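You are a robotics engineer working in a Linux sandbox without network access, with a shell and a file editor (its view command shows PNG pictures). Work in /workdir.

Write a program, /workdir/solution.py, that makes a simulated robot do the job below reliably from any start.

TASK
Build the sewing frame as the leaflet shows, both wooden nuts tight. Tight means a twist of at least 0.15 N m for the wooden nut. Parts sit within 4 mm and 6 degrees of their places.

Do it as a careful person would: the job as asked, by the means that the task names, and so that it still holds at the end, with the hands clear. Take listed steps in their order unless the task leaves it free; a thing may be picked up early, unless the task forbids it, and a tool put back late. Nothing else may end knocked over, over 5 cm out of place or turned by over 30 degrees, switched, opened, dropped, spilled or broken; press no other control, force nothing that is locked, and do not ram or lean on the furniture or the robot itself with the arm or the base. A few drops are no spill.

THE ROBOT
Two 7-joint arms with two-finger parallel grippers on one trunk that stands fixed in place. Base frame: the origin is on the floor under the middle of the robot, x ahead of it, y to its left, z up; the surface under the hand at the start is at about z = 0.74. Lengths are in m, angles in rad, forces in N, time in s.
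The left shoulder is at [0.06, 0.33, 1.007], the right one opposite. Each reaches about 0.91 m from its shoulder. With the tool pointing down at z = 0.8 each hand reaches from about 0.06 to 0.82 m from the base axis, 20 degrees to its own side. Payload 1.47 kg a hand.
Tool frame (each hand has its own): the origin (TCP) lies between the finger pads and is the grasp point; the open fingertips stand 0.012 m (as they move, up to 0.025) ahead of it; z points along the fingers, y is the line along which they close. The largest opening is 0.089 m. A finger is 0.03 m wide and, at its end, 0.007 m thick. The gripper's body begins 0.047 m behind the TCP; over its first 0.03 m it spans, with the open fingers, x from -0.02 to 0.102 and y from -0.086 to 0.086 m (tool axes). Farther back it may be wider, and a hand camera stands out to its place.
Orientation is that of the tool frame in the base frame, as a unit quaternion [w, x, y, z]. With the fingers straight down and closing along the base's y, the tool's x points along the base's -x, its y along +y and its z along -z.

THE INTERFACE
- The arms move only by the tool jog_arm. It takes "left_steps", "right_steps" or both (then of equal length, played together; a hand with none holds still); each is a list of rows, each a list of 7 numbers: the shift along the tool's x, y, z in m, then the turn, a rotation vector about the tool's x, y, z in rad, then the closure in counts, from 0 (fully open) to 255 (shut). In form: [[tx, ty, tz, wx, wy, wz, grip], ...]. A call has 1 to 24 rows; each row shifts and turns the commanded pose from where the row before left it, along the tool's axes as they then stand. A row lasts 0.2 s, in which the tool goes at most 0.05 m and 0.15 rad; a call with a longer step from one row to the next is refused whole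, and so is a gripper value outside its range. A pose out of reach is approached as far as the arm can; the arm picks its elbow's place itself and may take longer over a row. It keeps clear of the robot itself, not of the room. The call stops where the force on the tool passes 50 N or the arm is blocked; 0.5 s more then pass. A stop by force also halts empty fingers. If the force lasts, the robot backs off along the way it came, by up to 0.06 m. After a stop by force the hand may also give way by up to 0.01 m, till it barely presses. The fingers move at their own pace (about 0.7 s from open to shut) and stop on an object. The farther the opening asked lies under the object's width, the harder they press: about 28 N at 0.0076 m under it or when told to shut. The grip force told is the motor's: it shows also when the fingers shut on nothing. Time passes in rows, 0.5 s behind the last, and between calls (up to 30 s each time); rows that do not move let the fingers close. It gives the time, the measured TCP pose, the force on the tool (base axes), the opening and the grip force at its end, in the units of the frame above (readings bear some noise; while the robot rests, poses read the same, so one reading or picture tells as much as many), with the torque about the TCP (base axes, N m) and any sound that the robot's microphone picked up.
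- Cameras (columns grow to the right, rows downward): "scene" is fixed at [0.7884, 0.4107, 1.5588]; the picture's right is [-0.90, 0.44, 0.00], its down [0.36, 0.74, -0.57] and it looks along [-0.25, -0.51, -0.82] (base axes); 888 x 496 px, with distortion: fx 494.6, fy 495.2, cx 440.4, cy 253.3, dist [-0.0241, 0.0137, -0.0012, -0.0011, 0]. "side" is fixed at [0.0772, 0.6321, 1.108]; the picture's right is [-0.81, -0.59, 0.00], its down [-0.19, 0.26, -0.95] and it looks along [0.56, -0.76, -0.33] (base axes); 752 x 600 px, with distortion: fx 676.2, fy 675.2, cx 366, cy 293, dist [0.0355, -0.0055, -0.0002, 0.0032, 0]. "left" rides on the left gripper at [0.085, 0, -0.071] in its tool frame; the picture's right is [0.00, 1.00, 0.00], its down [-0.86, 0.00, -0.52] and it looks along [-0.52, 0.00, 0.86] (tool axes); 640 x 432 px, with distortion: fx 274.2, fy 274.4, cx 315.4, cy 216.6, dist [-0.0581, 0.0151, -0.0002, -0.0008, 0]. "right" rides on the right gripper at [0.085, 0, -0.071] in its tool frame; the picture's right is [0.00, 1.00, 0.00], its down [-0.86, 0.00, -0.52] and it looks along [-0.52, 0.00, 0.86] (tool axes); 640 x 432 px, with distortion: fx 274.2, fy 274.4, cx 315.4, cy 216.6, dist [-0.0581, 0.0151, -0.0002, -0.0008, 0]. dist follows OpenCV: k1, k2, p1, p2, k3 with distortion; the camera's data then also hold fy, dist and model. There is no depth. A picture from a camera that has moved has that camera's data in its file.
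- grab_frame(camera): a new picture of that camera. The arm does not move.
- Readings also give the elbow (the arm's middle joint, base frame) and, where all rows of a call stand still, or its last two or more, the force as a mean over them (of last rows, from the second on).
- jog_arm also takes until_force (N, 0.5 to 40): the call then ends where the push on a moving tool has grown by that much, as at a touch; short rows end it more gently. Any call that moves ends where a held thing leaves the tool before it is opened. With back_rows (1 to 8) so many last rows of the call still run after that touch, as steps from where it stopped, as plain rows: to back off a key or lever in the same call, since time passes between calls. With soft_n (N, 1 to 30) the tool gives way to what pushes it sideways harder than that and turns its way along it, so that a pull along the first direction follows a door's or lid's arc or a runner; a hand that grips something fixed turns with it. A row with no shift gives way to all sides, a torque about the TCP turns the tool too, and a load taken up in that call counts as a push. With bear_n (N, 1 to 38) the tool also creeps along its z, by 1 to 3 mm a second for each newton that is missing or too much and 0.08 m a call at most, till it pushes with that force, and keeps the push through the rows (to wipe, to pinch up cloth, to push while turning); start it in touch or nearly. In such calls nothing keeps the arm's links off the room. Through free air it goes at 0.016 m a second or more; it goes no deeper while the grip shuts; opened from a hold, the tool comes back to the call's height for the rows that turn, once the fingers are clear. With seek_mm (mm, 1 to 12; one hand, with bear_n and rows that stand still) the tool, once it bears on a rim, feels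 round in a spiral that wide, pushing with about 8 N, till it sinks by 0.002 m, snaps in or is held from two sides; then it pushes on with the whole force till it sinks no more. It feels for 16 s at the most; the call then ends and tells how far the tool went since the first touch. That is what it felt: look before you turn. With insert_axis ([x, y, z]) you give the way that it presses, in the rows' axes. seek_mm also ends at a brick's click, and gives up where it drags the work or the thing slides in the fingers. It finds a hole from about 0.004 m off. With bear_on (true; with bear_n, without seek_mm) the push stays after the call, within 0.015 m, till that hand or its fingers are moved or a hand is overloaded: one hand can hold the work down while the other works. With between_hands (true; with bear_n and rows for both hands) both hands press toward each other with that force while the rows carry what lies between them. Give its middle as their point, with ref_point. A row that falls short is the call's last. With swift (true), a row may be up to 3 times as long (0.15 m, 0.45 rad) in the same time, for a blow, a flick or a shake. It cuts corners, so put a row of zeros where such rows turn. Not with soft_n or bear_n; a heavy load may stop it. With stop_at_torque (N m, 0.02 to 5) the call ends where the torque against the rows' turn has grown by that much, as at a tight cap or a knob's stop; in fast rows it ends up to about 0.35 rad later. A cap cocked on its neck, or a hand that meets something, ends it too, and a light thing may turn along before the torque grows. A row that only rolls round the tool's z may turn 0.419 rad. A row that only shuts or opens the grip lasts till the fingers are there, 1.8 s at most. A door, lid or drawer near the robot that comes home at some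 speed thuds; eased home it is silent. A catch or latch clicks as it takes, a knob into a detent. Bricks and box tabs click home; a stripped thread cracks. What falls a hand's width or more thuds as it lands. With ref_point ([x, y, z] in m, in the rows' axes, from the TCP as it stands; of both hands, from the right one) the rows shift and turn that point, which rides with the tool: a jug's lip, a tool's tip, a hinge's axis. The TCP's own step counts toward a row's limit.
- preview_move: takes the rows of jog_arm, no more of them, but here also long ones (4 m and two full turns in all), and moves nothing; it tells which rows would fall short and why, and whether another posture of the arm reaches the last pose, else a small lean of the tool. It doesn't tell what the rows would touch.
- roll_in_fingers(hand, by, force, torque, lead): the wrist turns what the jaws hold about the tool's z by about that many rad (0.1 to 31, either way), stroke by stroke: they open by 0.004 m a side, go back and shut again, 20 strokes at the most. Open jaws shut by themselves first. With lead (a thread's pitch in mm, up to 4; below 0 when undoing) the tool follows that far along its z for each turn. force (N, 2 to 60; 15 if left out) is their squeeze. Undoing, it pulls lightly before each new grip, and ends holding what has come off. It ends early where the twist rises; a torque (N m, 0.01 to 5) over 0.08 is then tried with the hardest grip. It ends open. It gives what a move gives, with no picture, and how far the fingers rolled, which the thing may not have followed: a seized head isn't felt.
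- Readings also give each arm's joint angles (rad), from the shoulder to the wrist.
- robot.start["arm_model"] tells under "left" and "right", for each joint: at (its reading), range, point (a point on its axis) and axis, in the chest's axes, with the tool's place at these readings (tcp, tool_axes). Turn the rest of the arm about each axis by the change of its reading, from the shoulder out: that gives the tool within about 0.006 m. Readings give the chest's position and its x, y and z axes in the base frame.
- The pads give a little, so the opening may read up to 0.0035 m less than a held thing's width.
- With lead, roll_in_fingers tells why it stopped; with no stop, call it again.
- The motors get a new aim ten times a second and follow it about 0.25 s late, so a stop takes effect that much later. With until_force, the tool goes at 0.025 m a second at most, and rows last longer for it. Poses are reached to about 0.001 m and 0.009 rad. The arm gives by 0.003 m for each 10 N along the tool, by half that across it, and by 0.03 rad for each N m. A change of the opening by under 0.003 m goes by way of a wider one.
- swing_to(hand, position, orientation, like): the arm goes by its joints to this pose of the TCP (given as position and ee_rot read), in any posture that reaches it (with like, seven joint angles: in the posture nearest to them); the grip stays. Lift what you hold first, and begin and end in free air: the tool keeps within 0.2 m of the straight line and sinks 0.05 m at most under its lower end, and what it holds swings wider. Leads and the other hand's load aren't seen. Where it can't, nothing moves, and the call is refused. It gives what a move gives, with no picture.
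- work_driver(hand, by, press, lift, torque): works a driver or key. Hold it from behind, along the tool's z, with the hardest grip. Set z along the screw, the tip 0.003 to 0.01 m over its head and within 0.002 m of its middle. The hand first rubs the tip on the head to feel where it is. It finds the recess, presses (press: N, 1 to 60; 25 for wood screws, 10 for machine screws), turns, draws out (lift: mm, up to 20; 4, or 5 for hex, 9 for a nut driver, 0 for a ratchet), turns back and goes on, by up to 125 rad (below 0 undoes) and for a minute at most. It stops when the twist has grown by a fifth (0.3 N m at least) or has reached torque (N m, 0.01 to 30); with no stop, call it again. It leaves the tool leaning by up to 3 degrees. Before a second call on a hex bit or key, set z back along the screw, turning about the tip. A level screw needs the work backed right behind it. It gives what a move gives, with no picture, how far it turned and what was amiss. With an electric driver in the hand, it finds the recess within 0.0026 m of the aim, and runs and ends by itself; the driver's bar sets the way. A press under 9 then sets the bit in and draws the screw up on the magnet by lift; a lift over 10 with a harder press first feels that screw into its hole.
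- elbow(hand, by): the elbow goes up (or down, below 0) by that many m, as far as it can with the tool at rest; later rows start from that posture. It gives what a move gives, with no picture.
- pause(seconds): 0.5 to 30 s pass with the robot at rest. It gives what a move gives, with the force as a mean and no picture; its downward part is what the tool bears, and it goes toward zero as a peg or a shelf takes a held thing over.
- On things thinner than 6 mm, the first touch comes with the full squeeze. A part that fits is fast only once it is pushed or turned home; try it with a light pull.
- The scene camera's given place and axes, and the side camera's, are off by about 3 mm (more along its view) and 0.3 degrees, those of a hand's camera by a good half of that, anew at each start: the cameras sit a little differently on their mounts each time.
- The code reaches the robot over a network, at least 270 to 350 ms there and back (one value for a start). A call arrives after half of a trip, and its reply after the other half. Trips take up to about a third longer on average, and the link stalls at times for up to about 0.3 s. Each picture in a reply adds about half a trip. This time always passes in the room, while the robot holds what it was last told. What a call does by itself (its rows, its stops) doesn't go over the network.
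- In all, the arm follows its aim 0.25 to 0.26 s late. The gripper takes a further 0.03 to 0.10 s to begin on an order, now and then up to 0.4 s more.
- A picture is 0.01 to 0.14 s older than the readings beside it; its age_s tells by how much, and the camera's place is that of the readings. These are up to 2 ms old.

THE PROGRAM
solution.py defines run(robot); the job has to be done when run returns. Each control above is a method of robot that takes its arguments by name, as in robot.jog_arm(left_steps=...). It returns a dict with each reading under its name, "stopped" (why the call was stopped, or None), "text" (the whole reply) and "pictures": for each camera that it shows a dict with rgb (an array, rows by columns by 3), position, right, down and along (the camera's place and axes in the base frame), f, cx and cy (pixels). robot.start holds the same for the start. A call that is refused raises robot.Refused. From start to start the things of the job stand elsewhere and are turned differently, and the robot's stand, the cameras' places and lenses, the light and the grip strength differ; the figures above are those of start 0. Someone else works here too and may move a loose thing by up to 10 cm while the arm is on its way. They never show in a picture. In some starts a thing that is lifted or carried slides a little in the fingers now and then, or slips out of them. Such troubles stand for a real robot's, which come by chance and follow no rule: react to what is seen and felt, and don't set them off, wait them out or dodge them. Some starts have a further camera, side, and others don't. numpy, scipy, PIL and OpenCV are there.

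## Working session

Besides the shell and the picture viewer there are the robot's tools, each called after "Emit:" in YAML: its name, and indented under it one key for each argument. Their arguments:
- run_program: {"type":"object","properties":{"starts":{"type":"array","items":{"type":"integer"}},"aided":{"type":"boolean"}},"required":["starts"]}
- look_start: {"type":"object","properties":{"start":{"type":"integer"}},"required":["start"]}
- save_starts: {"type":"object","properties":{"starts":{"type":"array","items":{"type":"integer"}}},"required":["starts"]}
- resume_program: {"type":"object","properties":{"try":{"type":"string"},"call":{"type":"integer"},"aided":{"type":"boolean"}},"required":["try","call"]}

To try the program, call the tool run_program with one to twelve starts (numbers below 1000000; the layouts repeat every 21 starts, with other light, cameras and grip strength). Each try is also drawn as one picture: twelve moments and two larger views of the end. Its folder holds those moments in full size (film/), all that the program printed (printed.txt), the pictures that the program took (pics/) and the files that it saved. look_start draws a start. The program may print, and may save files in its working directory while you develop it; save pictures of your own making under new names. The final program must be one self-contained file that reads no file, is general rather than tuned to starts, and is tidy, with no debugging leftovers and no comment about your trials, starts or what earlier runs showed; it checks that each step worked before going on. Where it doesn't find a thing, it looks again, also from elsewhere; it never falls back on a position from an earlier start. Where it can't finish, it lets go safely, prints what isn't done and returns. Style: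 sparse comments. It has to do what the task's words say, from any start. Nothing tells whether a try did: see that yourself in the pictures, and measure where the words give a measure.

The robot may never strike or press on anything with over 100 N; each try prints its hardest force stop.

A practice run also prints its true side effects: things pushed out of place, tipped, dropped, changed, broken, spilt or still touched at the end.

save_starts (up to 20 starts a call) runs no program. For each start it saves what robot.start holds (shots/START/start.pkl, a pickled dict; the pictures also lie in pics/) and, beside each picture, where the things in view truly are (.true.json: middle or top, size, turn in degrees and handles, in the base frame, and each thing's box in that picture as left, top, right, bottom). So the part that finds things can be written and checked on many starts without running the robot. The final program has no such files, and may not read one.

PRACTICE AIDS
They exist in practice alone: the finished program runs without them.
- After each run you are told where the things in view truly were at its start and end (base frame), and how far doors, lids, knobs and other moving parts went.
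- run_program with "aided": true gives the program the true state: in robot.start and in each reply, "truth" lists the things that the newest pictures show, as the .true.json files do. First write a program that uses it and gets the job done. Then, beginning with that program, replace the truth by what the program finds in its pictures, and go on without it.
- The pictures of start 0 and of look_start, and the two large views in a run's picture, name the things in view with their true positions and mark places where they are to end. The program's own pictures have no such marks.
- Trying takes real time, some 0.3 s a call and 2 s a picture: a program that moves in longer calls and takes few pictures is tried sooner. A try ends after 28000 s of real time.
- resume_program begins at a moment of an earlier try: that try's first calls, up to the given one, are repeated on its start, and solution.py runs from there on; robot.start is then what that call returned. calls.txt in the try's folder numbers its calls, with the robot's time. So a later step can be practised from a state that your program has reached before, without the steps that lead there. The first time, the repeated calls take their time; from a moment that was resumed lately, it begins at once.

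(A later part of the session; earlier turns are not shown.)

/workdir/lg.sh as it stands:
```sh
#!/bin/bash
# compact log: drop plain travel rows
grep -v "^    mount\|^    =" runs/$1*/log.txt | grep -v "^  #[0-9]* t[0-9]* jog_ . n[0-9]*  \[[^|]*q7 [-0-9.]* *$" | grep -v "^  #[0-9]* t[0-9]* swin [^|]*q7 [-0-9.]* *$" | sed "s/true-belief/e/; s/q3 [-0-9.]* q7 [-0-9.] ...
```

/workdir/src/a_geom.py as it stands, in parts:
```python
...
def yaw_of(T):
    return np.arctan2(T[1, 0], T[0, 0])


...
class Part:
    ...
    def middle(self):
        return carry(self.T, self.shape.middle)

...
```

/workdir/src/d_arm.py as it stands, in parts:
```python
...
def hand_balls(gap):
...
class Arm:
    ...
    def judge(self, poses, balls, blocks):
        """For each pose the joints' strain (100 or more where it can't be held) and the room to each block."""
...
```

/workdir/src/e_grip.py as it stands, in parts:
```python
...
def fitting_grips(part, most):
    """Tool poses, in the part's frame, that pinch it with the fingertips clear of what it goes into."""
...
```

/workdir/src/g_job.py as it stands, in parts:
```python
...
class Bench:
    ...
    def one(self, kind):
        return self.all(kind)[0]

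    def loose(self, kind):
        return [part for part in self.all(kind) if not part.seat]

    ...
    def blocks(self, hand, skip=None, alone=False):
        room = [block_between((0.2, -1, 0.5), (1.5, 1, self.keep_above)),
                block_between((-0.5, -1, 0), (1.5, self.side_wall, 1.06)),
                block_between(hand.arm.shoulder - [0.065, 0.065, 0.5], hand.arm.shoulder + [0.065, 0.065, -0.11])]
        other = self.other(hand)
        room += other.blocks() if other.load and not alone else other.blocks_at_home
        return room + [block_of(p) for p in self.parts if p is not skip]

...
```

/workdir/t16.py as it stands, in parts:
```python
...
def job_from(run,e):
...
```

Emit:
run_program:
  starts: [3,12]
  aided: true

```text
start 3: the program ran to its end; ended at 1871 s after 721 calls; force stops 0; side effects: none; picture: runs/021_start3/film.png
truly, at the start (base frame, m): frame bed middle [0.715, -0.13, 0.755], turned -90.0 degrees; upright middle [0.829, -0.077, 0.828], turned 46.0 degrees; upright middle [0.588, 0.101, 0.828], turned 162.0 degrees; crossbar middle [0.614, -0.11, 0.748], turned -92.0 degrees; gate strip middle [0.53, -0.136, 0.751], turned -90.0 degrees; sewing key middle [0.575, -0.34, 0.777], turned -90.0 degrees; cord peg middle [0.554, -0.255, 0.763], turned -72.0 degrees; sewing key middle [0.619, -0.34, 0.777], turned -90.0 degrees; cord peg middle [0.544, -0.419, 0.763], turned -2.0 degrees; sewing key middle [0.663, -0.34, 0.777], turned -90.0 degrees; cord peg middle [0.582, -0.395, 0.763], turned -179.0 degrees; wooden nut middle [0.552, 0.031, 0.747], turned 124.0 degrees; wooden nut middle [0.559, 0.199, 0.747], turned 125.0 degrees; peg block middle [0.685, -0.34, 0.757], turned -90.0 degrees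; cover of the sketches book middle [0.408, -0.715, 0.771], turned to -0.0 degrees (shut 0.0, open 178.0); notebook middle [0.406, -0.715, 0.764], turned 0.0 degrees
truly, at the end (base frame, m): frame bed middle [0.715, -0.13, 0.755], turned -90.0 degrees; upright middle [0.693, -0.015, 0.836], turned 90.0 degrees; upright middle [0.693, -0.245, 0.836], turned 177.0 degrees; crossbar middle [0.692, -0.13, 0.898], turned -90.0 degrees; gate strip middle [0.67, -0.129, 0.769], turned -90.0 degrees; sewing key middle [0.705, -0.184, 0.773], turned -90.0 degrees; cord peg middle [0.554, -0.255, 0.763], turned -72.0 degrees; sewing key middle [0.705, -0.075, 0.773], turned -90.0 degrees; cord peg middle [0.544, -0.419, 0.763], turned -2.0 degrees; sewing key middle [0.706, -0.129, 0.773], turned -90.0 degrees; cord peg middle [0.582, -0.395, 0.763], turned -179.0 degrees; wooden nut middle [0.693, -0.245, 0.913], turned 100.0 degrees; wooden nut middle [0.687, -0.012, 0.925], turned 92.0 degrees; brown mailer right front ear middle [0.556, 0.393, 0.741], turned to -0.0 degrees (shut 90.0, open 0.0)
truly, parts that move: cover of the sketches book turns from 0 (shut) to 178 (open) degrees: -0 at the start, -0 to -0 on the way, -0 at the end; brown mailer right inner wall turns from 90 (shut) to 0 (open) degrees: -0 at the start, -0 to -0 on the way, -0 at the end; brown mailer right front ear turns from 90 (shut) to 0 (open) degrees: -0 at the start, -0 to -0 on the way, -0 at the end; cover of the day book book turns from 0 (shut) to 178 (open) degrees: -0 at the start, -0 to -0 on the way, -0 at the end; brown mailer right wall top turns from 90 (shut) to 0 (open) degrees: -0 at the start, -0 to -0 on the way, -0 at the end; brown mailer right lid wing turns from 90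 (shut) to 0 (open) degrees: 0 at the start, 0 to 0 on the way, 0 at the end; brown mailer right back ear turns from 90 (shut) to 0 (open) degrees: 0 at the start, 0 to 0 on the way, 0 at the end
Trouble: the nut slipped out.
Trouble: the nut isn't where it was.
Trouble: the nut isn't where it was.
Trouble: the nut sits askew in the fingers.
Trouble: no hand can take the nut.
Trouble: the nut isn't where it was.
Trouble: no hand can take the nut.
Trouble: no hand can take the nut.
Trouble: no hand can take the nut.
Trouble: no hand can take the nut.
Trouble: no hand can take the nut.
Trouble: no hand can take the nut.
Not fitted: 1 x nut, 3 x peg
VERDICT BAD worst 267.0 [('nut', 14, 49), ('peg', 267, 0), ('peg', 234, 0), ('peg', 209, 0)]

start 12: the program ran to its end; ended at 1355 s after 504 calls; force stops 0; side effects: none; picture: runs/021_start12/film.png
truly, at the start (base frame, m): frame bed middle [0.711, -0.096, 0.755], turned -89.0 degrees; upright middle [0.574, 0.231, 0.828], turned 9.0 degrees; upright middle [0.613, 0.176, 0.828], turned 44.0 degrees; crossbar middle [0.606, -0.035, 0.748], turned -93.0 degrees; gate strip middle [0.544, -0.15, 0.751], turned -97.0 degrees; sewing key middle [0.534, -0.304, 0.777], turned -96.0 degrees; cord peg middle [0.606, -0.245, 0.763], turned 44.0 degrees; sewing key middle [0.577, -0.309, 0.777], turned -96.0 degrees; cord peg middle [0.82, -0.11, 0.763], turned -91.0 degrees; sewing key middle [0.621, -0.313, 0.777], turned -96.0 degrees; cord peg middle [0.503, -0.131, 0.763], turned 20.0 degrees; wooden nut middle [0.835, -0.046, 0.747], turned 86.0 degrees; wooden nut middle [0.532, -0.005, 0.747], turned 143.0 degrees; peg block middle [0.643, -0.316, 0.757], turned -96.0 degrees
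truly, at the end (base frame, m): frame bed middle [0.711, -0.096, 0.755], turned -89.0 degrees; upright middle [0.687, 0.019, 0.836], turned 1.0 degrees; upright middle [0.692, -0.211, 0.836], turned -1.0 degrees; crossbar middle [0.689, -0.096, 0.898], turned -89.0 degrees; gate strip middle [0.667, -0.097, 0.769], turned -89.0 degrees; sewing key middle [0.702, -0.095, 0.773], turned -88.0 degrees; cord peg middle [0.606, -0.245, 0.763], turned 44.0 degrees; sewing key middle [0.701, -0.04, 0.773], turned -89.0 degrees; cord peg middle [0.82, -0.11, 0.763], turned -91.0 degrees; sewing key middle [0.702, -0.151, 0.773], turned -89.0 degrees; cord peg middle [0.503, -0.131, 0.763], turned 20.0 degrees; wooden nut middle [0.835, -0.046, 0.747], turned 86.0 degrees; wooden nut middle [0.692, -0.211, 0.913], turned 103.0 degrees; endpaper sheet middle [0.11, -0.665, 1.06]; brown mailer right front ear middle [0.556, 0.442, 0.741], turned to -0.0 degrees (shut 90.0, open 0.0)
truly, parts that move: brown mailer right front ear turns from 90 (shut) to 0 (open) degrees: -0 at the start, -0 to -0 on the way, -0 at the end; brown mailer right inner wall turns from 90 (shut) to 0 (open) degrees: -0 at the start, -0 to -0 on the way, -0 at the end; cover of the sketches book turns from 0 (shut) to 178 (open) degrees: -0 at the start, -0 to -0 on the way, -0 at the end; cover of the day book book turns from 0 (shut) to 178 (open) degrees: -0 at the start, -0 to -0 on the way, -0 at the end; brown mailer right wall top turns from 90 (shut) to 0 (open) degrees: -0 at the start, -0 to -0 on the way, -0 at the end
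Trouble: no hand can take the nut.
Trouble: no hand can take the nut.
Trouble: no hand can take the nut.
Trouble: no hand can take the nut.
Trouble: no hand can take the nut.
Trouble: no hand can take the nut.
Trouble: no hand can take the nut.
Trouble: no hand can take the nut.
Trouble: no hand can take the nut.
Trouble: no hand can take the nut.
Trouble: no hand can take the nut.
Trouble: no hand can take the nut.
Trouble: no hand can take the nut.
Not fitted: 1 x nut, 3 x peg
VERDICT BAD worst 229.6 [('nut', 230, 0), ('peg', 204, 0), ('peg', 192, 0), ('peg', 188, 0)]
```

```bash
cd /workdir && cat > t17.py <<'E'
from t16 import *
J,r=job_from('021_start12',lambda r:[e for e in r.ev if e['tag']=='survey'][0])
nut=max(J.loose('nut'),key=lambda p:p.middle[0]); print(nut.middle,J.one('leaflet').T[:2,3])
for h in J.hands:
  B=J.blocks(h,nut,True); names=['table','wall','sh']+['arm']*11+[p.kind for p in J.parts if p is not nut]
  for g in fitting_grips(nut,1):
    T=(nut.T@g.T)[None]; s,room=h.arm.judge(T,hand_balls(.053),B)
    if s[0]<150: print(h.name,np.degrees(np.arcsin(g.T[2,0])).round(),np.degrees(yaw_of(T[0])).round(),s.round(1),room.min().round(4),names[room.argmin()],np.sort(room[0])[1].round(4),names[np.argsort(room[0])[1]])
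print(sorted({round(np.degrees(np.arcsin(g.T[2,0]))) for g in fitting_grips(nut,1)}))
E
export OMP_NUM_THREADS=1 OPENBLAS_NUM_THREADS=1; python t17.py;  ./lg.sh 021_start3 150 | grep -v "pic" | awk '/> put nut/{c++} c>=2' | head -44
```

```text
[ 0.83456422 -0.04538194  0.747     ] [ 0.99324628 -0.05284201]
left -40.0 153.0 [147.5] -0.0168 bed 0.0062 table
left 40.0 -27.0 [104.2] 0.0062 table 0.0134 bed
right 30.0 18.0 [0.7] -0.0002 peg 0.0057 table
right 40.0 18.0 [108.] -0.0037 peg 0.0062 table
right 40.0 63.0 [112.4] 0.0062 table 0.0104 bed
right -40.0 153.0 [128.5] -0.0168 bed 0.0062 table
right -30.0 -162.0 [145.4] 0.0002 peg 0.0037 bed
right -40.0 -162.0 [138.1] -0.0168 bed -0.0037 peg
right -40.0 -117.0 [112.6] -0.0168 bed 0.0062 table
right 40.0 -27.0 [129.6] 0.0062 table 0.0134 bed
[-40, -30, -20, -10, 0, 10, 20, 30, 40]
> put nut[545.3 179.2 797.2] right cost 10.6 lean 20 w 39+14
    held nut e [-4.7 -0.4 1.5] yaw -4.4 tilt 1/0.1
    fit 0.89 l0.90 v1 moved [-0.0 -0.9 0.0] [ 0.   0.  -0.5] crossbar e [0.2 -1.4 0.0] yaw 0.0 tilt 0/0.0
    fit 0.15 l0.05 v1 moved [0.0 0.3 0.0] [0. 0. 0.] nut e [-4.8 -0.6 1.5] yaw -4.4 tilt 1/0.1
    fit 1.00 l0.00 v1 moved [0.0 0.0 0.0] [0. 0. 0.] 
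  #292 t783 r n7  5} [690.2 -12.4 958.0] F[-0.2, 0.3, -0.2] w38.1  
  #294 t787 r n13  5} [691.6 -13.4 952.2] F[-0.2, 0.3, 1.0] w38.1   9 : touch
  #295 t789 r n8 {'bear_n': 8, 'soft_n': 1, 'insert_axis': [-0.34572090339634115, -5.698744018372693e-10, 0.938337389724409]} [691.3 -13.2 952.0] F[0.
  #297 t792 r n10  5} [691.4 -13.0 952.2] F[-0.4, 0.2, 2.0] w38.1   5 : touch
  #298 t794 r n8 {'bear_n': 8, 'soft_n': 1, 'insert_axis': [-0.35842514708367795, 0.004404259851331228, 0.9335480793366809]} [691.2 -13.0 952.0] F[0.4
  #300 t797 r n10  5} [691.5 -12.9 952.1] F[0.5, -0.3, 0.3] w38.1   5 : touch
  #301 t800 r n8 {'bear_n': 8, 'soft_n': 1, 'insert_axis': [-0.3547577753380897, 0.004143244160177417, 0.9349490651179875]} [692.1 -13.1 952.0] F[-0.9
< insert nut e [-4.0 0.6 2.4] yaw -3.9 tilt 2/0.6 False
    held nut e [-5.2 -0.7 2.2] yaw -3.9 tilt 2/0.7
    fit 0.23 l0.16 v2 moved [-0.4 2.0 3.6] [0.3 2.  0. ] nut e [-4.8 -2.7 -1.4] yaw -3.9 tilt 2/1.6
    fit 0.27 l0.23 v2 moved [0.3 -1.2 10.0] [-0.1 -1.1 -0. ] nut e [-5.5 0.5 -7.8] yaw -3.8 tilt 2/1.7
    fit 0.23 l0.23 v2 moved [0.6 -1.0 10.5] [-0.3 -2.  -0. ] nut e [-5.8 0.3 -8.3] yaw -3.8 tilt 2/2.5
    fit 0.84 l0.82 v2 moved [0.0 0.0 0.0] [0. 0. 0.] nut e [-4.1 -1.8 37.9] yaw 1.2 tilt 2/56.3
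< TROUBLE put the nut sits askew in the fingers nut e [-4.1 -1.8 37.9] yaw 1.2 tilt 2/56.3
> let_go nut[694.1 -11.2 893.1] 
> set_down nut[692.6 -14.3 928.2] 
< TROUBLE set_down no free path nut e [-2.6 0.3 37.8] yaw 1.4 tilt 1/55.8
> set_down nut[692.6 -14.3 928.2] 
< TROUBLE set_down no free path nut e [-2.6 0.3 37.8] yaw 1.4 tilt 1/55.8
> set_down nut[692.6 -14.3 928.2] 
< TROUBLE set_down no free path nut e [-2.6 0.3 37.8] yaw 1.4 tilt 1/55.8
> set_down nut[692.6 -14.3 928.2] 
< TROUBLE set_down no free path nut e [-2.6 0.3 37.8] yaw 1.4 tilt 1/55.8
> set_down nut[692.6 -14.3 928.2] 
< TROUBLE set_down no free path nut e [-2.6 0.3 37.8] yaw 1.4 tilt 1/55.8
> set_down nut[692.6 -14.3 928.2] 
< TROUBLE set_down no free path nut e [-2.6 0.3 37.8] yaw 1.4 tilt 1/55.8
  #308 t824 r n24  4} [692.6 -14.0 952.1] F[-0.7, 0.3, -0.8] w38.1   10 : touch
< let_go nut e [-6.5 1.6 31.9] yaw -7.7 tilt 49/55.9 
> resurvey  
< resurvey  
> search ['nut'] 
> study nut[903.9 -270.6 777.0] 
    fit 0.28 l0.09 v3 moved [0.5 -0.3 0.0] [0. 0. 0.] nut e [-204.8 27.3 136.0] yaw 9.9 tilt 0/0.0
    fit 0.19 l0.08 v3 moved [0.0 -0.1 0.7] [-2.9  6.4  0.1] nut e [-204.3 27.0 135.3] yaw 10.0 tilt 0/7.0
    fit 0.67 l0.43 v3 moved [0.1 -0.0 0.0] [0. 0. 0.] nut e [-219.1 23.9 153.4] yaw 12.0 tilt 0/70.3
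< study nut e [-204.3 27.0 136.0] yaw 9.9 tilt 0/0.0 0.15
> study nut[903.9 -300.6 777.0] 
  #368 t966 r n22  [844.9 -350.7 868.2] F[-0.8, -0.2, 0.8] w52.2  the right forearm leant on something, up to 19 N |  22 : the arm was blocked; the co
```

```bash
cd /workdir && grep -n "#36[5-9] " runs/021_start3/log.txt | cut -c1-230; grep -c "leant" runs/0[12]*/log.txt | grep -v ":0"; ./lg.sh 021_start3 150 | grep -v "pic" | awk '/nut slipped/{c++} c>=1' | grep -v "^< insp\|^> resu\|^< resu\|let_go" | head -30
```

```text
689:  #365 t958 jog_ r n16  [829.2 -226.6 883.1] F[-0.3, -0.2, -0.8] M[-0.02, 0.01, 0.0] w52.2 q3 -0.90 q7 1.1 
690:  #366 t961 swin r n0  [828.5 -226.8 882.2] F[-0.6, -0.2, -0.6] M[0.0, 0.01, -0.04] w52.2 q3 -0.03 q7 1.5 
691:  #367 pic95 right
692:  #368 t966 jog_ r n22  [844.9 -350.7 868.2] F[-0.8, -0.2, 0.8] M[0.02, -0.02, -0.01] w52.2 q3 0.90 q7 -0.8 the right forearm leant on something, up to 19 N | stopped in row 22 (right hand): the arm was blocked; the commanded 
693:  #369 t968 swin r n0  [845.1 -351.0 868.4] F[-0.4, 0.5, 0.0] M[-0.03, 0.0, 0.03] w52.2 q3 0.03 q7 -1.3 the right forearm leant on something, up to 6 N
runs/012_start13/log.txt:1
runs/021_start3/log.txt:2
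< TROUBLE take the nut slipped out nut e [-12.0 -19.8 -50.5] yaw -3.6 tilt 0/0.1
    fit 0.47 l0.21 v6 moved [0.5 -1.8 0.2] [0. 0. 0.] nut e [-2.3 -0.5 -0.1] yaw -0.7 tilt 0/0.0
    fit 0.51 l0.43 v6 moved [0.3 -1.0 -3.7] [0. 0. 0.] nut e [-2.0 -1.3 -2.2] yaw -0.7 tilt 0/0.0
> study nut[694.8 -242.7 912.9] 
    fit 0.98 l0.86 v3 moved [-1.3 0.7 0.0] [0. 0. 0.] nut e [-0.7 -1.5 0.1] yaw -3.2 tilt 0/0.0
    fit 0.17 l0.11 v3 moved [0.1 0.0 -0.9] [-3.7 -0.8  0. ] nut e [-2.1 -0.7 1.0] yaw -3.2 tilt 0/3.8
< study nut e [-0.7 -1.5 0.1] yaw -3.2 tilt 0/0.0 0.86
    fit 1.00 l0.00 v1 moved [0.0 0.0 0.0] [0. 0. 0.] nut e [-0.7 -1.5 0.1] yaw -3.2 tilt 0/0.0
    fit 1.00 l0.00 v1 moved [0.0 0.0 0.0] [0. 0. 0.] nut e [-0.7 -1.5 0.1] yaw -3.2 tilt 0/0.0
> study nut[693.2 -245.3 914.5] 
    fit 0.92 l0.93 v3 moved [-0.0 -0.1 0.0] [ 0. -0. -0.] nut e [-0.4 -0.4 -1.5] yaw 1.0 tilt 0/0.8
    fit 0.96 l0.00 v3 moved [0.0 0.2 -1.0] [-1.5 -0.3  0. ] nut e [-0.4 -0.7 -0.5] yaw 1.0 tilt 0/2.2
< study nut e [-0.4 -0.4 -1.5] yaw 1.0 tilt 0/0.8 0.93
    fit 1.00 l0.00 v1 moved [0.0 0.0 0.0] [0. 0. 0.] nut e [-0.4 -0.4 -1.5] yaw 1.0 tilt 0/0.8
    fit 1.00 l0.00 v1 moved [0.0 0.0 0.0] [0. 0. 0.] nut e [-0.4 -0.4 -1.5] yaw 1.0 tilt 0/0.8
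> study nut[693.4 -244.5 915.2] 
    fit 0.91 l0.71 v3 moved [-0.0 0.1 0.0] [-0. -0.  0.] nut e [-0.5 -0.8 -2.2] yaw 0.5 tilt 0/1.6
    fit 0.93 l0.88 v3 moved [-0.1 0.3 -1.0] [-1.8  0.2  0. ] nut e [-0.4 -1.0 -1.2] yaw 0.5 tilt 0/0.8
< study nut e [-0.4 -1.0 -1.2] yaw 0.5 tilt 0/0.8 0.88
    fit 0.98 l0.99 v1 moved [-0.2 -0.4 0.0] [-0.   0.   1.1] nut e [-0.2 -0.6 -1.2] yaw -0.5 tilt 0/0.8
  #276 t744 r n12  5} [693.2 -243.7 934.3] F[-0.8, 0.8, -0.1] w46.7  
> screw nut[693.2 -244.4 914.2] right cost 6.3 lean 0 w 39+8
  #278 t757 roll r n0 {'by': 12.566370614359172, 'torque': 0.28, 'lead': 2.0} [694.1 -245.4 934.7] F[-0.1, -0.3, 0.8] w57.8  fingers rolled: 0.035 | s
    fit 0.89 l0.34 v1 moved [-1.1 -1.6 0.0] [ 0.   0.  -0.9] crossbar e [1.3 -0.8 0.0] yaw 0.4 tilt 0/0.0
    fit 0.97 l0.89 v1 moved [-1.3 -1.9 -3.5] [0.  0.  9.3] nut e [0.4 -0.5 -0.5] yaw 0.2 tilt 0/0.0
    fit 0.97 l0.89 v1 moved [-1.4 -1.9 -3.5] [ 0.   0.  -5.7] nut e [0.5 -0.5 -0.5] yaw 0.2 tilt 0/0.0
    fit 0.41 l0.55 v1 moved [-0.8 -1.9 -3.1] [ 0.  0. -8.] nut e [-0.1 -0.4 -0.9] yaw -12.5 tilt 0/0.0
< screw nut e [0.5 -0.5 -0.5] yaw 0.2 tilt 0/0.0 
    fit 0.98 l0.97 v1 moved [0.0 0.2 -0.2] [0. 0. 0.] nut e [0.4 -0.7 -0.3] yaw 0.2 tilt 0/0.0
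    fit 0.98 l0.97 v1 moved [0.0 0.2 -6.1] [0. 0. 0.] nut e [0.4 -0.7 -0.4] yaw 0.2 tilt 0/0.0
```

```bash
cd /workdir && ls && wc -l src/*.py
```

```text
dev.py
ed.py
exp.py
exp1.py
exp2.py
exp3.py
exp4.py
geo.py
lg.sh
lib0.py
mk.sh
pics
rs.py
runs
shots
solution.py
src
src_018
src_019
start0
t1.py
t10.py
t11.py
t12.py
t13.py
t14.py
t15.py
t16.py
t17.py
t18.py
t2.py
t3.py
t4.py
t5.py
t6.py
t7.py
t8.py
t9.py
tr.py
v
x_drop.py
x_ins.py
  217 src/a_geom.py
  231 src/b_fit.py
  176 src/c_find.py
  186 src/d_arm.py
  135 src/e_grip.py
  172 src/f_hand.py
  305 src/g_job.py
  391 src/h_build.py
   97 src/z_dev.py
 1910 total
```

```bash
cd /workdir && cat src/a_geom.py src/b_fit.py
```

```text
"""Builds the sewing frame: gate strip, keys, uprights, crossbar, nuts, cord pegs.

The parts are found with the hand cameras by fitting their models to picture edges.
Grips and paths are searched in a collision model of the arms and the table.
"""
import functools
import itertools
from collections import namedtuple

import cv2
import numpy as np
from scipy import linalg, ndimage, optimize
from scipy.spatial.transform import Rotation

MM = 0.001
TABLE = 0.74
STANDING = 0.7
HANDS = ("left", "right")
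CHANCE = np.random.default_rng(0)
X, Y, Z = np.eye(3)


# ---------------------------------------------------------------- poses

def unit(v):
    return v / (np.linalg.norm(v, axis=-1, keepdims=True) + 1e-12)


def rotation(vector):
    return Rotation.from_rotvec(vector).as_matrix()


def rotvec(matrix):
    return Rotation.from_matrix(matrix).as_rotvec()


def pose(position=(0, 0, 0), axes=None):
    T = np.eye(4)
    T[:3, 3] = position
    if axes is not None:
        T[:3, :3] = axes
    return T


def level(x, y, z, yaw=0.0):
    return pose((x, y, z), rotation(Z * yaw))


def inverse(T):
    return pose(-T[:3, :3].T @ T[:3, 3], T[:3, :3].T)


def carry(T, points):
    return points @ T[:3, :3].T + T[:3, 3]


def shifted(T, shift):
    return pose(T[:3, 3] + shift, T[:3, :3])


def backed(T, distance=0.06):
    return shifted(T, -distance * T[:3, 2])


def twisted(T, twist, pivot):
    turn = rotation(twist[3:])
    return pose(pivot + turn @ (T[:3, 3] - pivot) + twist[:3], turn @ T[:3, :3])


def yaw_of(T):
    return np.arctan2(T[1, 0], T[0, 0])


def lean_of(T):
    return np.arccos(np.clip(T[2, 2], -1, 1))


def wrap(angle, period=2 * np.pi):
    return (angle + period / 2) % period - period / 2


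def tool_axes(yaw, lean=0.0, roll=0.0):
    """Fingers down, the camera toward yaw; lean swings the fingertips that way."""
    return rotation(Z * yaw) @ rotation(-Y * lean) @ rotation(X * roll) @ np.diag([1.0, -1, -1])


# ---------------------------------------------------------------- part models (mm)

FACETS = 20


def ring(radius, z, x=0.0, y=0.0, sides=FACETS):
    a = 2 * np.pi * np.arange(sides) / sides
    return np.c_[x + radius * np.cos(a), y + radius * np.sin(a), np.full(sides, z)] * MM


def oblong(length, width, z, x=0.0, y=0.0):
    signs = np.array([[1, 1], [-1, 1], [-1, -1], [1, -1]]) / 2
    return np.c_[signs * [length, width] + [x, y], np.full(4, z)] * MM


def box(length, width, low, high, x=0.0, y=0.0):
    return oblong(length, width, low, x, y), oblong(length, width, high, x, y)


def lathe(*profile):
    return [(ring(*a), ring(*b)) for a, b in zip(profile, profile[1:]) if a[1] != b[1]]


class Shape:
    """Convex solids, each between two rings of corners, and the rims of holes in the top."""

    def __init__(self, solids, holes=(), spacing=2.0):
        self.solids = solids
        self.holes = holes
        self.corners = np.vstack([np.vstack(s) for s in solids])
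        self.middle = (self.corners.min(0) + self.corners.max(0)) / 2
        self.size = np.ptp(self.corners, axis=0)
        self.planes = np.zeros((len(solids), FACETS + 2, 4))
        edges = []
        for k, (low, high) in enumerate(solids):
            sides = unit(np.cross(np.roll(low, -1, 0) - low, high - low))
            normals = np.vstack([sides, -Z, Z])
            offsets = np.einsum("ij,ij->i", normals, np.vstack([low, low[0], high[0]]))
            self.planes[k] = np.resize(np.c_[normals, offsets], (FACETS + 2, 4))
            for i, side in enumerate(sides):
                edges += [(low[i - 1], low[i], sides[i - 1], -Z, 0), (high[i - 1], high[i], sides[i - 1], Z, 1),
                          (low[i], high[i], sides[i - 1], side, int(len(low) < FACETS))]
        edges += [(rim[i - 1], rim[i], Z, Z, 2) for rim in holes for i in range(len(rim))]
        rows = []
        for a, b, one, other, crease in edges:
            n = max(1, round(np.linalg.norm(b - a) / (spacing * MM)))
            rows += [np.r_[a + (b - a) * (i + 0.5) / n, unit(b - a), one, other, crease] for i in range(n)]
        self.edges = np.array(rows)


SOCKETS = [(-115, -22), (115, -22)]
KEY_SLOTS = [(-55, -10), (0, -10), (55, -10)]
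GATE_SLOT = (0, -45)
PEG_HOLES = [(-55, 0), (0, 0), (55, 0)]
STUD_HOLES = [(-115, 0), (115, 0)]

SHAPES = {
    "bed": Shape([box(280, 130, 0, 30)],
                 [oblong(161.5, 15.5, 30, *GATE_SLOT)] + [oblong(19.5, 19.5, 30, *p) for p in SOCKETS]
                 + [oblong(27.5, 6.5, 30, *p) for p in KEY_SLOTS], 5),
    "crossbar": Shape([box(274, 30, 0, 16)],
                      [ring(6.7, 16, *p, 12) for p in STUD_HOLES] + [ring(4.5, 16, *p, 12) for p in PEG_HOLES], 4),
    "peg block": Shape([box(52, 270, 0, 34)], [ring(5.2, 34, 0, y, 10) for y in (22, 66, 110)], 5),
    "upright block": Shape([box(60, 140, 0, 30)], [oblong(20, 20, 30, 0, y) for y in (-40, 40)], 5),
    "book": Shape([box(52, 74, 0, 18)], spacing=4),
    "leaflet": Shape([(oblong(420, 2, 0, 0, -95), oblong(420, 2, 265, 0, 95))], spacing=8),
    "strip": Shape([box(160, 14, 0, 22)], spacing=3),
    "key": Shape([box(26, 5, 18, 38), box(8, 5, 0, 18, -9), box(8, 5, 0, 18, 9)], spacing=1),
    "nut": Shape([(ring(20, 0, sides=8), ring(20, 14, sides=8))], [ring(6.3, 14)], 1.5),
    "peg": Shape(lathe((2.6, 0), (4, 3), (4, 26), (8, 26), (8, 42), (5, 46)), spacing=1.5),
    "tenon": Shape([box(17.3, 17.3, 1, 22)] + lathe((13.7, 22), (13.7, 30)), spacing=1),
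    "stud": Shape(lathe((5.3, 0), (5.3, 15), (4.6, 18)), spacing=1),
    "upright": Shape([box(17.5, 17.5, 0, 22)] + lathe((13.8, 22), (13.8, 30), (10.8, 35), (10.8, 130), (14.8, 136),
                                                      (14.8, 142), (5.3, 142), (5.3, 173), (4.6, 176))),
}


class Part:
    def __init__(self, kind, T, shape=None):
        self.kind = kind
        self.T = T
        self.shape = shape or SHAPES[kind]
        self.seat = None
        self.merit = 0.0
        self.studied = False

    @property
    def middle(self):
        return carry(self.T, self.shape.middle)

    @property
    def lying(self):
        return self.T[2, 2] < STANDING

    def flipped(self):
        return Part(self.kind, twisted(self.T, np.r_[0, 0, 0, np.pi * self.T[:3, 0]], self.middle))

    def planes(self):
        normals = self.shape.planes[..., :3] @ self.T[:3, :3].T
        return normals, self.shape.planes[..., 3] + normals @ self.T[:3, 3]

    def distance(self, points):
        """Distance of points from the surface (a lower bound near corners), below 0 inside."""
        normals, offsets = self.planes()
        return (points @ normals.reshape(-1, 3).T - offsets.ravel()).reshape(
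            *points.shape[:-1], *offsets.shape).max(-1).min(-1)

    def hides(self, eye, points, grow):
        normals, offsets = self.planes()
        room = offsets + grow - normals @ eye
        pace = ((points - eye) @ normals.reshape(-1, 3).T).reshape(-1, *offsets.shape)
        t = room / np.where(np.abs(pace) < 1e-12, 1e-12, pace)
        enter = np.where(pace < 0, t, 0).max(-1)
        leave = np.where(pace >= 0, t, 1).min(-1)
        return (enter < np.minimum(leave, 1)).any(-1)


def fingertip(gap):
    """How far the fingertips stand ahead of the TCP."""
    return np.sqrt(0.055 ** 2 - (gap / 2 - 0.009) ** 2) - 0.030


def finger_shape(gap):
    tip, half = fingertip(gap) / MM, gap / 2 / MM
    solids = [box(50, 110, -100, -44)]
    for s in (-1, 1):
        solids += [box(31, 6, tip - 38, tip, 0, s * (half + 3)),
                   (oblong(20, 16, tip - 38, 0, s * (half + 8)), oblong(18, 13, tip - 10, 0, s * (half + 6.5))),
                   (oblong(30, 40 + half / 2, tip - 72, 0, s * (20 + half * 0.75)),
                    oblong(30, 20, tip - 38, 0, s * (half + 11)))]
    return Shape(solids, spacing=100)


# ---------------------------------------------------------------- pictures and edge fitting

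# Against the table's grey: ranges of log(R/G), log(G/B), redness beyond yellowness, and log brightness.
BEECH = (0.09, 0.32), (0.2, 0.9), (-0.05, 0.14), (-0.6, 9)
RED = (0.28, 9), (0.1, 9), (0.22, 9), (-1.4, 9)
IVORY = (0.0, 0.13), (0.11, 0.32), (-0.06, 0.04), (-0.2, 9)
COLOURS = {"bed": BEECH, "crossbar": BEECH, "peg block": BEECH, "upright block": BEECH, "strip": RED, "nut": RED,
           "peg": IVORY, "book": IVORY,
           "upright": ((0.28, 0.65), (0.35, 1.6), (-0.1, 0.24), (-1.8, -0.25)),
           "key": ((0.08, 0.5), (0.4, 9), (-9, -0.06), (-1.5, 9))}


class View:
    """A picture with its camera. Hand cameras share a mount correction that calibrate() learns."""

    def __init__(self, picture, mount, fingers=None):
        self.rgb = picture["rgb"].astype(np.float32)
        axes = Rotation.from_matrix(np.c_[picture["right"], picture["down"], picture["along"]]).as_matrix()
        self.given = pose(picture["position"], axes)
        self.focal = np.array([picture["f"], picture.get("fy", picture["f"])])
        self.centre = np.array([picture["cx"], picture["cy"]])
        self.lens = np.asarray(picture.get("dist", np.zeros(5)), float)
        self.mount = mount
        self.fingers = fingers
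        r, g, b = cv2.split(cv2.GaussianBlur(self.rgb, (0, 0), 0.7))
        self.features = cv2.merge([0.3 * r + 0.5 * g + 0.2 * b, 1.3 * (r - b), 1.3 * (r - 2 * g + b)])
        self.tones = np.log(cv2.merge([(r + 8) / (g + 8), (g + 8) / (b + 8), g + 8]))
        self.tones -= self.table_tone().astype(np.float32)

    def table_tone(self):
        x, y = np.mgrid[0.2:0.9:0.005, -0.4:0.4:0.005]
        pixels = self.project(np.stack([x, y, np.full_like(x, TABLE)], -1))
        tones = self.sample(self.tones, pixels)[self.inside(pixels)]
        tones = tones[(tones[:, 0] < 0.23) & (tones[:, 1] < 0.22) & (tones[:, 2] > 4.1)]
        if len(tones) < 40:
            return np.array([0.08, 0.07, 4.9])
        grey = np.percentile(tones, 40, axis=0)
        for width in (0.06, 0.04):
            away = np.linalg.norm(tones[:, :2] - grey[:2], axis=1)
            grey = np.median(tones[away <= max(width, away.min())], axis=0)
        return grey

    def match(self, kind, points):
        """How well the picture's colour at the points fits a kind of part, from 0 to 1."""
        red, yellow, light = np.moveaxis(self.sample(self.tones, self.project(points)), -1, 0)
        fits = 1.0
        for value, soft, (low, high) in zip((red, yellow, red - 0.35 * yellow, light), (0.05, 0.06, 0.06, 0.3),
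                                            COLOURS[kind]):
            fits = fits * np.clip(1 + np.minimum(value - low, high - value) / soft, 0, 1)
        return fits

    @property
    def T(self):
        return self.given @ self.mount

    @property
    def eye(self):
        return self.T[:3, 3]

    def project(self, points):
        T = self.T
        local = (points - T[:3, 3]) @ T[:3, :3]
        flat = np.clip(local[..., :2] / np.maximum(local[..., 2:], 1e-3), -2.5, 2.5)
        x, y = flat[..., 0], flat[..., 1]
        k1, k2, p1, p2, k3 = self.lens
        rr = x * x + y * y
        gain = 1 + rr * (k1 + rr * (k2 + rr * k3))
        bent = np.stack([x * gain + 2 * p1 * x * y + p2 * (rr + 2 * x * x),
                         y * gain + p1 * (rr + 2 * y * y) + 2 * p2 * x * y], -1)
        return np.where(local[..., 2:] > 0.01, bent * self.focal + self.centre, -1e3)

    def inside(self, pixels, border=3):
        size = np.array(self.rgb.shape[1::-1])
        return ((pixels > border) & (pixels < size - 1 - border)).all(-1)

    def sample(self, image, pixels):
        flat = pixels.reshape(-1, pixels.shape[-2], 2).astype(np.float32)
        values = cv2.remap(image, flat, None, cv2.INTER_LINEAR, borderMode=cv2.BORDER_REPLICATE)
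        return values.reshape(pixels.shape[:-1] + image.shape[2:])

    def sees(self, points, covers, grow=1.5 * MM):
        seen = self.inside(self.project(points))
        for cover in [*covers, *([self.fingers] if self.fingers else [])]:
            if seen.any() and self.near_rays(cover, points[seen]):
                seen[seen] = ~cover.hides(self.eye, points[seen], grow)
        return seen

    def near_rays(self, part, points):
        rays, to = points - self.eye, part.middle - self.eye
        t = np.clip(rays @ to / (rays * rays).sum(1), 0, 1)
        return np.linalg.norm(rays * t[:, None] - to, axis=1).min() < np.linalg.norm(part.shape.size) / 2 + 3 * MM


class Edges:
    """The edges of a part that a view should show, and the picture's contrast across them."""
    STEP = 0.5

    def __init__(self, view, part, covers, reach):
        self.view, self.part = view, part
        table, R = part.shape.edges, part.T[:3, :3]
        points = carry(part.T, table[:, :3])
        sight = unit(view.eye - points)
        one, other = (((table[:, k:k + 3] @ R.T) * sight).sum(1) for k in (6, 9))
        outline = (one > 0) != (other > 0)
        sliver = (table[:, 11] < -0.9) & (one < 0.15) & (other < 0)
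        keep = (outline & ~sliver) | ((table[:, 12] > 0) & (other > 0.1) & (one > np.where(table[:, 11] > 0.9, 0, 0.1)))
        keep[keep] = ~part.hides(view.eye, points[keep], -0.15 * MM)
        keep[keep] = view.sees(points[keep], [c for c in covers if c is not part])
        self.outline, self.rim = outline[keep], table[keep, 12] == 2
        points, along = points[keep], table[keep, 3:6] @ R.T
        self.pixels = view.project(points)
        tangent = view.project(points + along * MM) - self.pixels
        spacing = np.linalg.norm(tangent, axis=1)
        tangent = unit(tangent)
        self.normal = tangent[:, ::-1] * [1, -1]
        self.weight = np.where(self.outline, 1.0, np.where(self.rim, 0.7, 0.4)) * np.minimum(spacing, 1)
        self.offsets = np.arange(-reach, reach + 0.1, self.STEP)
        self.points = points
        if not len(points):
            self.contrast = np.zeros((0, len(self.offsets)))
            return
        line = np.arange(-reach - 1, reach + 1.1, self.STEP)
        grid = self.pixels[:, None] + line[:, None] * self.normal[:, None]
        left, centre, right = (view.sample(view.features, grid + k * tangent[:, None]) for k in (-1.2, 0, 1.2))
        profile = (left + centre + right) / 3
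        across = np.linalg.norm(profile[:, 4:] - profile[:, :-4], axis=-1)
        astray = np.linalg.norm(left - right, axis=-1)[:, 2:-2] / 1.2
        scale = np.maximum(profile[..., 0].max(1, keepdims=True), 60)
        self.contrast = np.maximum(across - 0.5 * astray, 0) / scale

    def slopes(self, moves, pivot):
        """Pixels across each edge for a unit of each twist."""
        flows = moves[:, None, :3] + np.cross(moves[:, None, 3:], self.points - pivot)
        return (((self.view.project(self.points + 1e-4 * flows) - self.pixels) * self.normal).sum(-1) / 1e-4).T

    def nearest(self, sigma):
        """Offset to the likeliest picture edge, and how much it is worth."""
        c = self.contrast
        peak = np.zeros_like(c, bool)
        peak[:, 1:-1] = (c[:, 1:-1] >= c[:, :-2]) & (c[:, 1:-1] > c[:, 2:])
        merit = peak * c * np.exp(-0.5 * (self.offsets / sigma) ** 2)
        rows, best = np.arange(len(c)), np.clip(merit.argmax(1), 1, len(self.offsets) - 2)
        a, b, d = (c[rows, best + k] for k in (-1, 0, 1))
        offset = self.offsets[best] + self.STEP * np.clip(0.5 * (a - d) / (a - 2 * b + d - 1e-9), -1, 1)
        return offset, peak[rows, best] * b * b / (b * b + 0.04 ** 2)


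def moves(shifts=(), turns=()):
    """Twists that a fit may use: (direction, likely error) pairs of shifts and of turns."""
    return np.array([np.r_[d * s, 0, 0, 0] for d, s in shifts] + [np.r_[0, 0, 0, d * s] for d, s in turns])


def on_table(shift, turn=0.0):
    return moves([(X, shift), (Y, shift)], [(Z, turn)] if turn else [])


def askew(part, lift):
    x, y = part.T[:3, :2].T
    return np.vstack([moves([(Z, lift)], [(y, 0.1), (x, 0.06)]), on_table(1.5 * MM, 0.01)])


def snap(part, views, covers, freedom, pivot):
    """Tries all poses within the first three twists and takes the one with most edge contrast."""
    freedom = freedom[:3]
    probes = [Edges(v, part, covers, 1) for v in views]
    reaches = [np.abs(e.slopes(freedom, pivot)).max(0, initial=0) for e in probes]
    steps = np.clip(np.ceil(np.max(reaches, 0) / 1.2), 1, 14 if len(freedom) > 2 else 40).astype(int)
    grid = np.array(list(itertools.product(*[np.linspace(-1, 1, 2 * n + 1) for n in steps])), np.float32)
    score = np.zeros(len(grid))
    for view, reach in zip(views, reaches):
        e = Edges(view, part, covers, int(min(reach.sum() + 2, 70)))
        pick = slice(None, None, 1 + len(e.points) // 250)
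        if len(e.points):
            merit = ndimage.maximum_filter1d(e.contrast[pick] / (e.contrast[pick] + 0.1), 3)
            merit = (merit - merit.mean(1, keepdims=True)) * e.weight[pick, None] * pick.step
            at = (e.slopes(freedom, pivot)[pick].astype(np.float32) @ grid.T - e.offsets[0]) / e.STEP
            at = np.clip(np.rint(at).astype(np.int32), 0, merit.shape[1] - 1)
            score += np.take_along_axis(merit, at, 1).sum(0)
    score -= 0.04 * max(score.max(), 1) * (grid ** 2).sum(1)
    part.T = twisted(part.T, grid[score.argmax()] @ freedom, pivot)


def fit(part, views, covers, freedom, pivot=None):
    """Moves a part onto its picture edges. Returns the share of them that was met, in the worst direction."""
    pivot = part.middle if pivot is None else pivot
    snap(part, views, covers, freedom, pivot)
    total, prior = np.zeros(len(freedom)), 4 * np.eye(len(freedom))
    for sigma in (2.5, 1.8, 1.3, 1.0, 1.0):
        A, b, met, due = prior, -prior @ total, prior, prior
        for view in views:
            e = Edges(view, part, covers, 5)
            offset, worth = e.nearest(1.5 * sigma)
            weight = e.weight * worth / (1 + (offset / (0.7 * sigma)) ** 2) ** 2
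            J = e.slopes(freedom, pivot)
            A, b = A + J.T @ (J * weight[:, None]), b + J.T @ (weight * offset)
            telling = J.T * e.weight * (e.outline | e.rim)
            met, due = met + telling * worth * (np.abs(offset) < 1.5) @ J, due + telling @ J
        step = np.linalg.solve(A, b)
        total += step
        part.T = twisted(part.T, step @ freedom, pivot)
    return linalg.eigvalsh(met, due)[0]


def calibrate(parts, views, covers):
    """Fits level parts and the mounts of the cameras that saw them, all at once."""
    mounts = list({id(v.mount): v.mount for v in views}.values())
    errors = np.array([2 * MM, 2 * MM, 4 * MM] + [0.004] * 3)
    freedom = on_table(0.02, 0.1)
    size = 6 * len(mounts) + 3 * len(parts)
    for sigma in (3.0, 2.5, 2.0, 1.5, 1.2, 1.0, 1.0):
        A, b = np.eye(size) * 4, np.zeros(size)
        for m, mount in enumerate(mounts):
            b[6 * m:6 * m + 6] = -4 * np.r_[mount[:3, 3], rotvec(mount[:3, :3])] / errors
        for view, (k, part) in itertools.product(views, enumerate(parts)):
            e = Edges(view, part, covers, 7)
            offset, worth = e.nearest(1.5 * sigma)
            weight = e.weight * worth / (1 + (offset / (0.7 * sigma)) ** 2) ** 2
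            axes = view.T[:3, :3].T
            m = next(i for i, mount in enumerate(mounts) if mount is view.mount)
            J = np.zeros((len(offset), size))
            J[:, 6 * m:6 * m + 6] = -e.slopes(moves(zip(axes, errors[:3]), zip(axes, errors[3:])), view.eye)
            J[:, 6 * len(mounts) + 3 * k:][:, :3] = e.slopes(freedom, part.middle)
            A, b = A + J.T @ (J * weight[:, None]), b + J.T @ (weight * offset)
        step = np.linalg.solve(A, b)
        for m, mount in enumerate(mounts):
            change = step[6 * m:6 * m + 6] * errors
            mount[:] = mount @ pose(change[:3], rotation(change[3:]))
        for k, part in enumerate(parts):
            part.T = twisted(part.T, step[6 * len(mounts) + 3 * k:][:3] @ freedom, part.middle)
```

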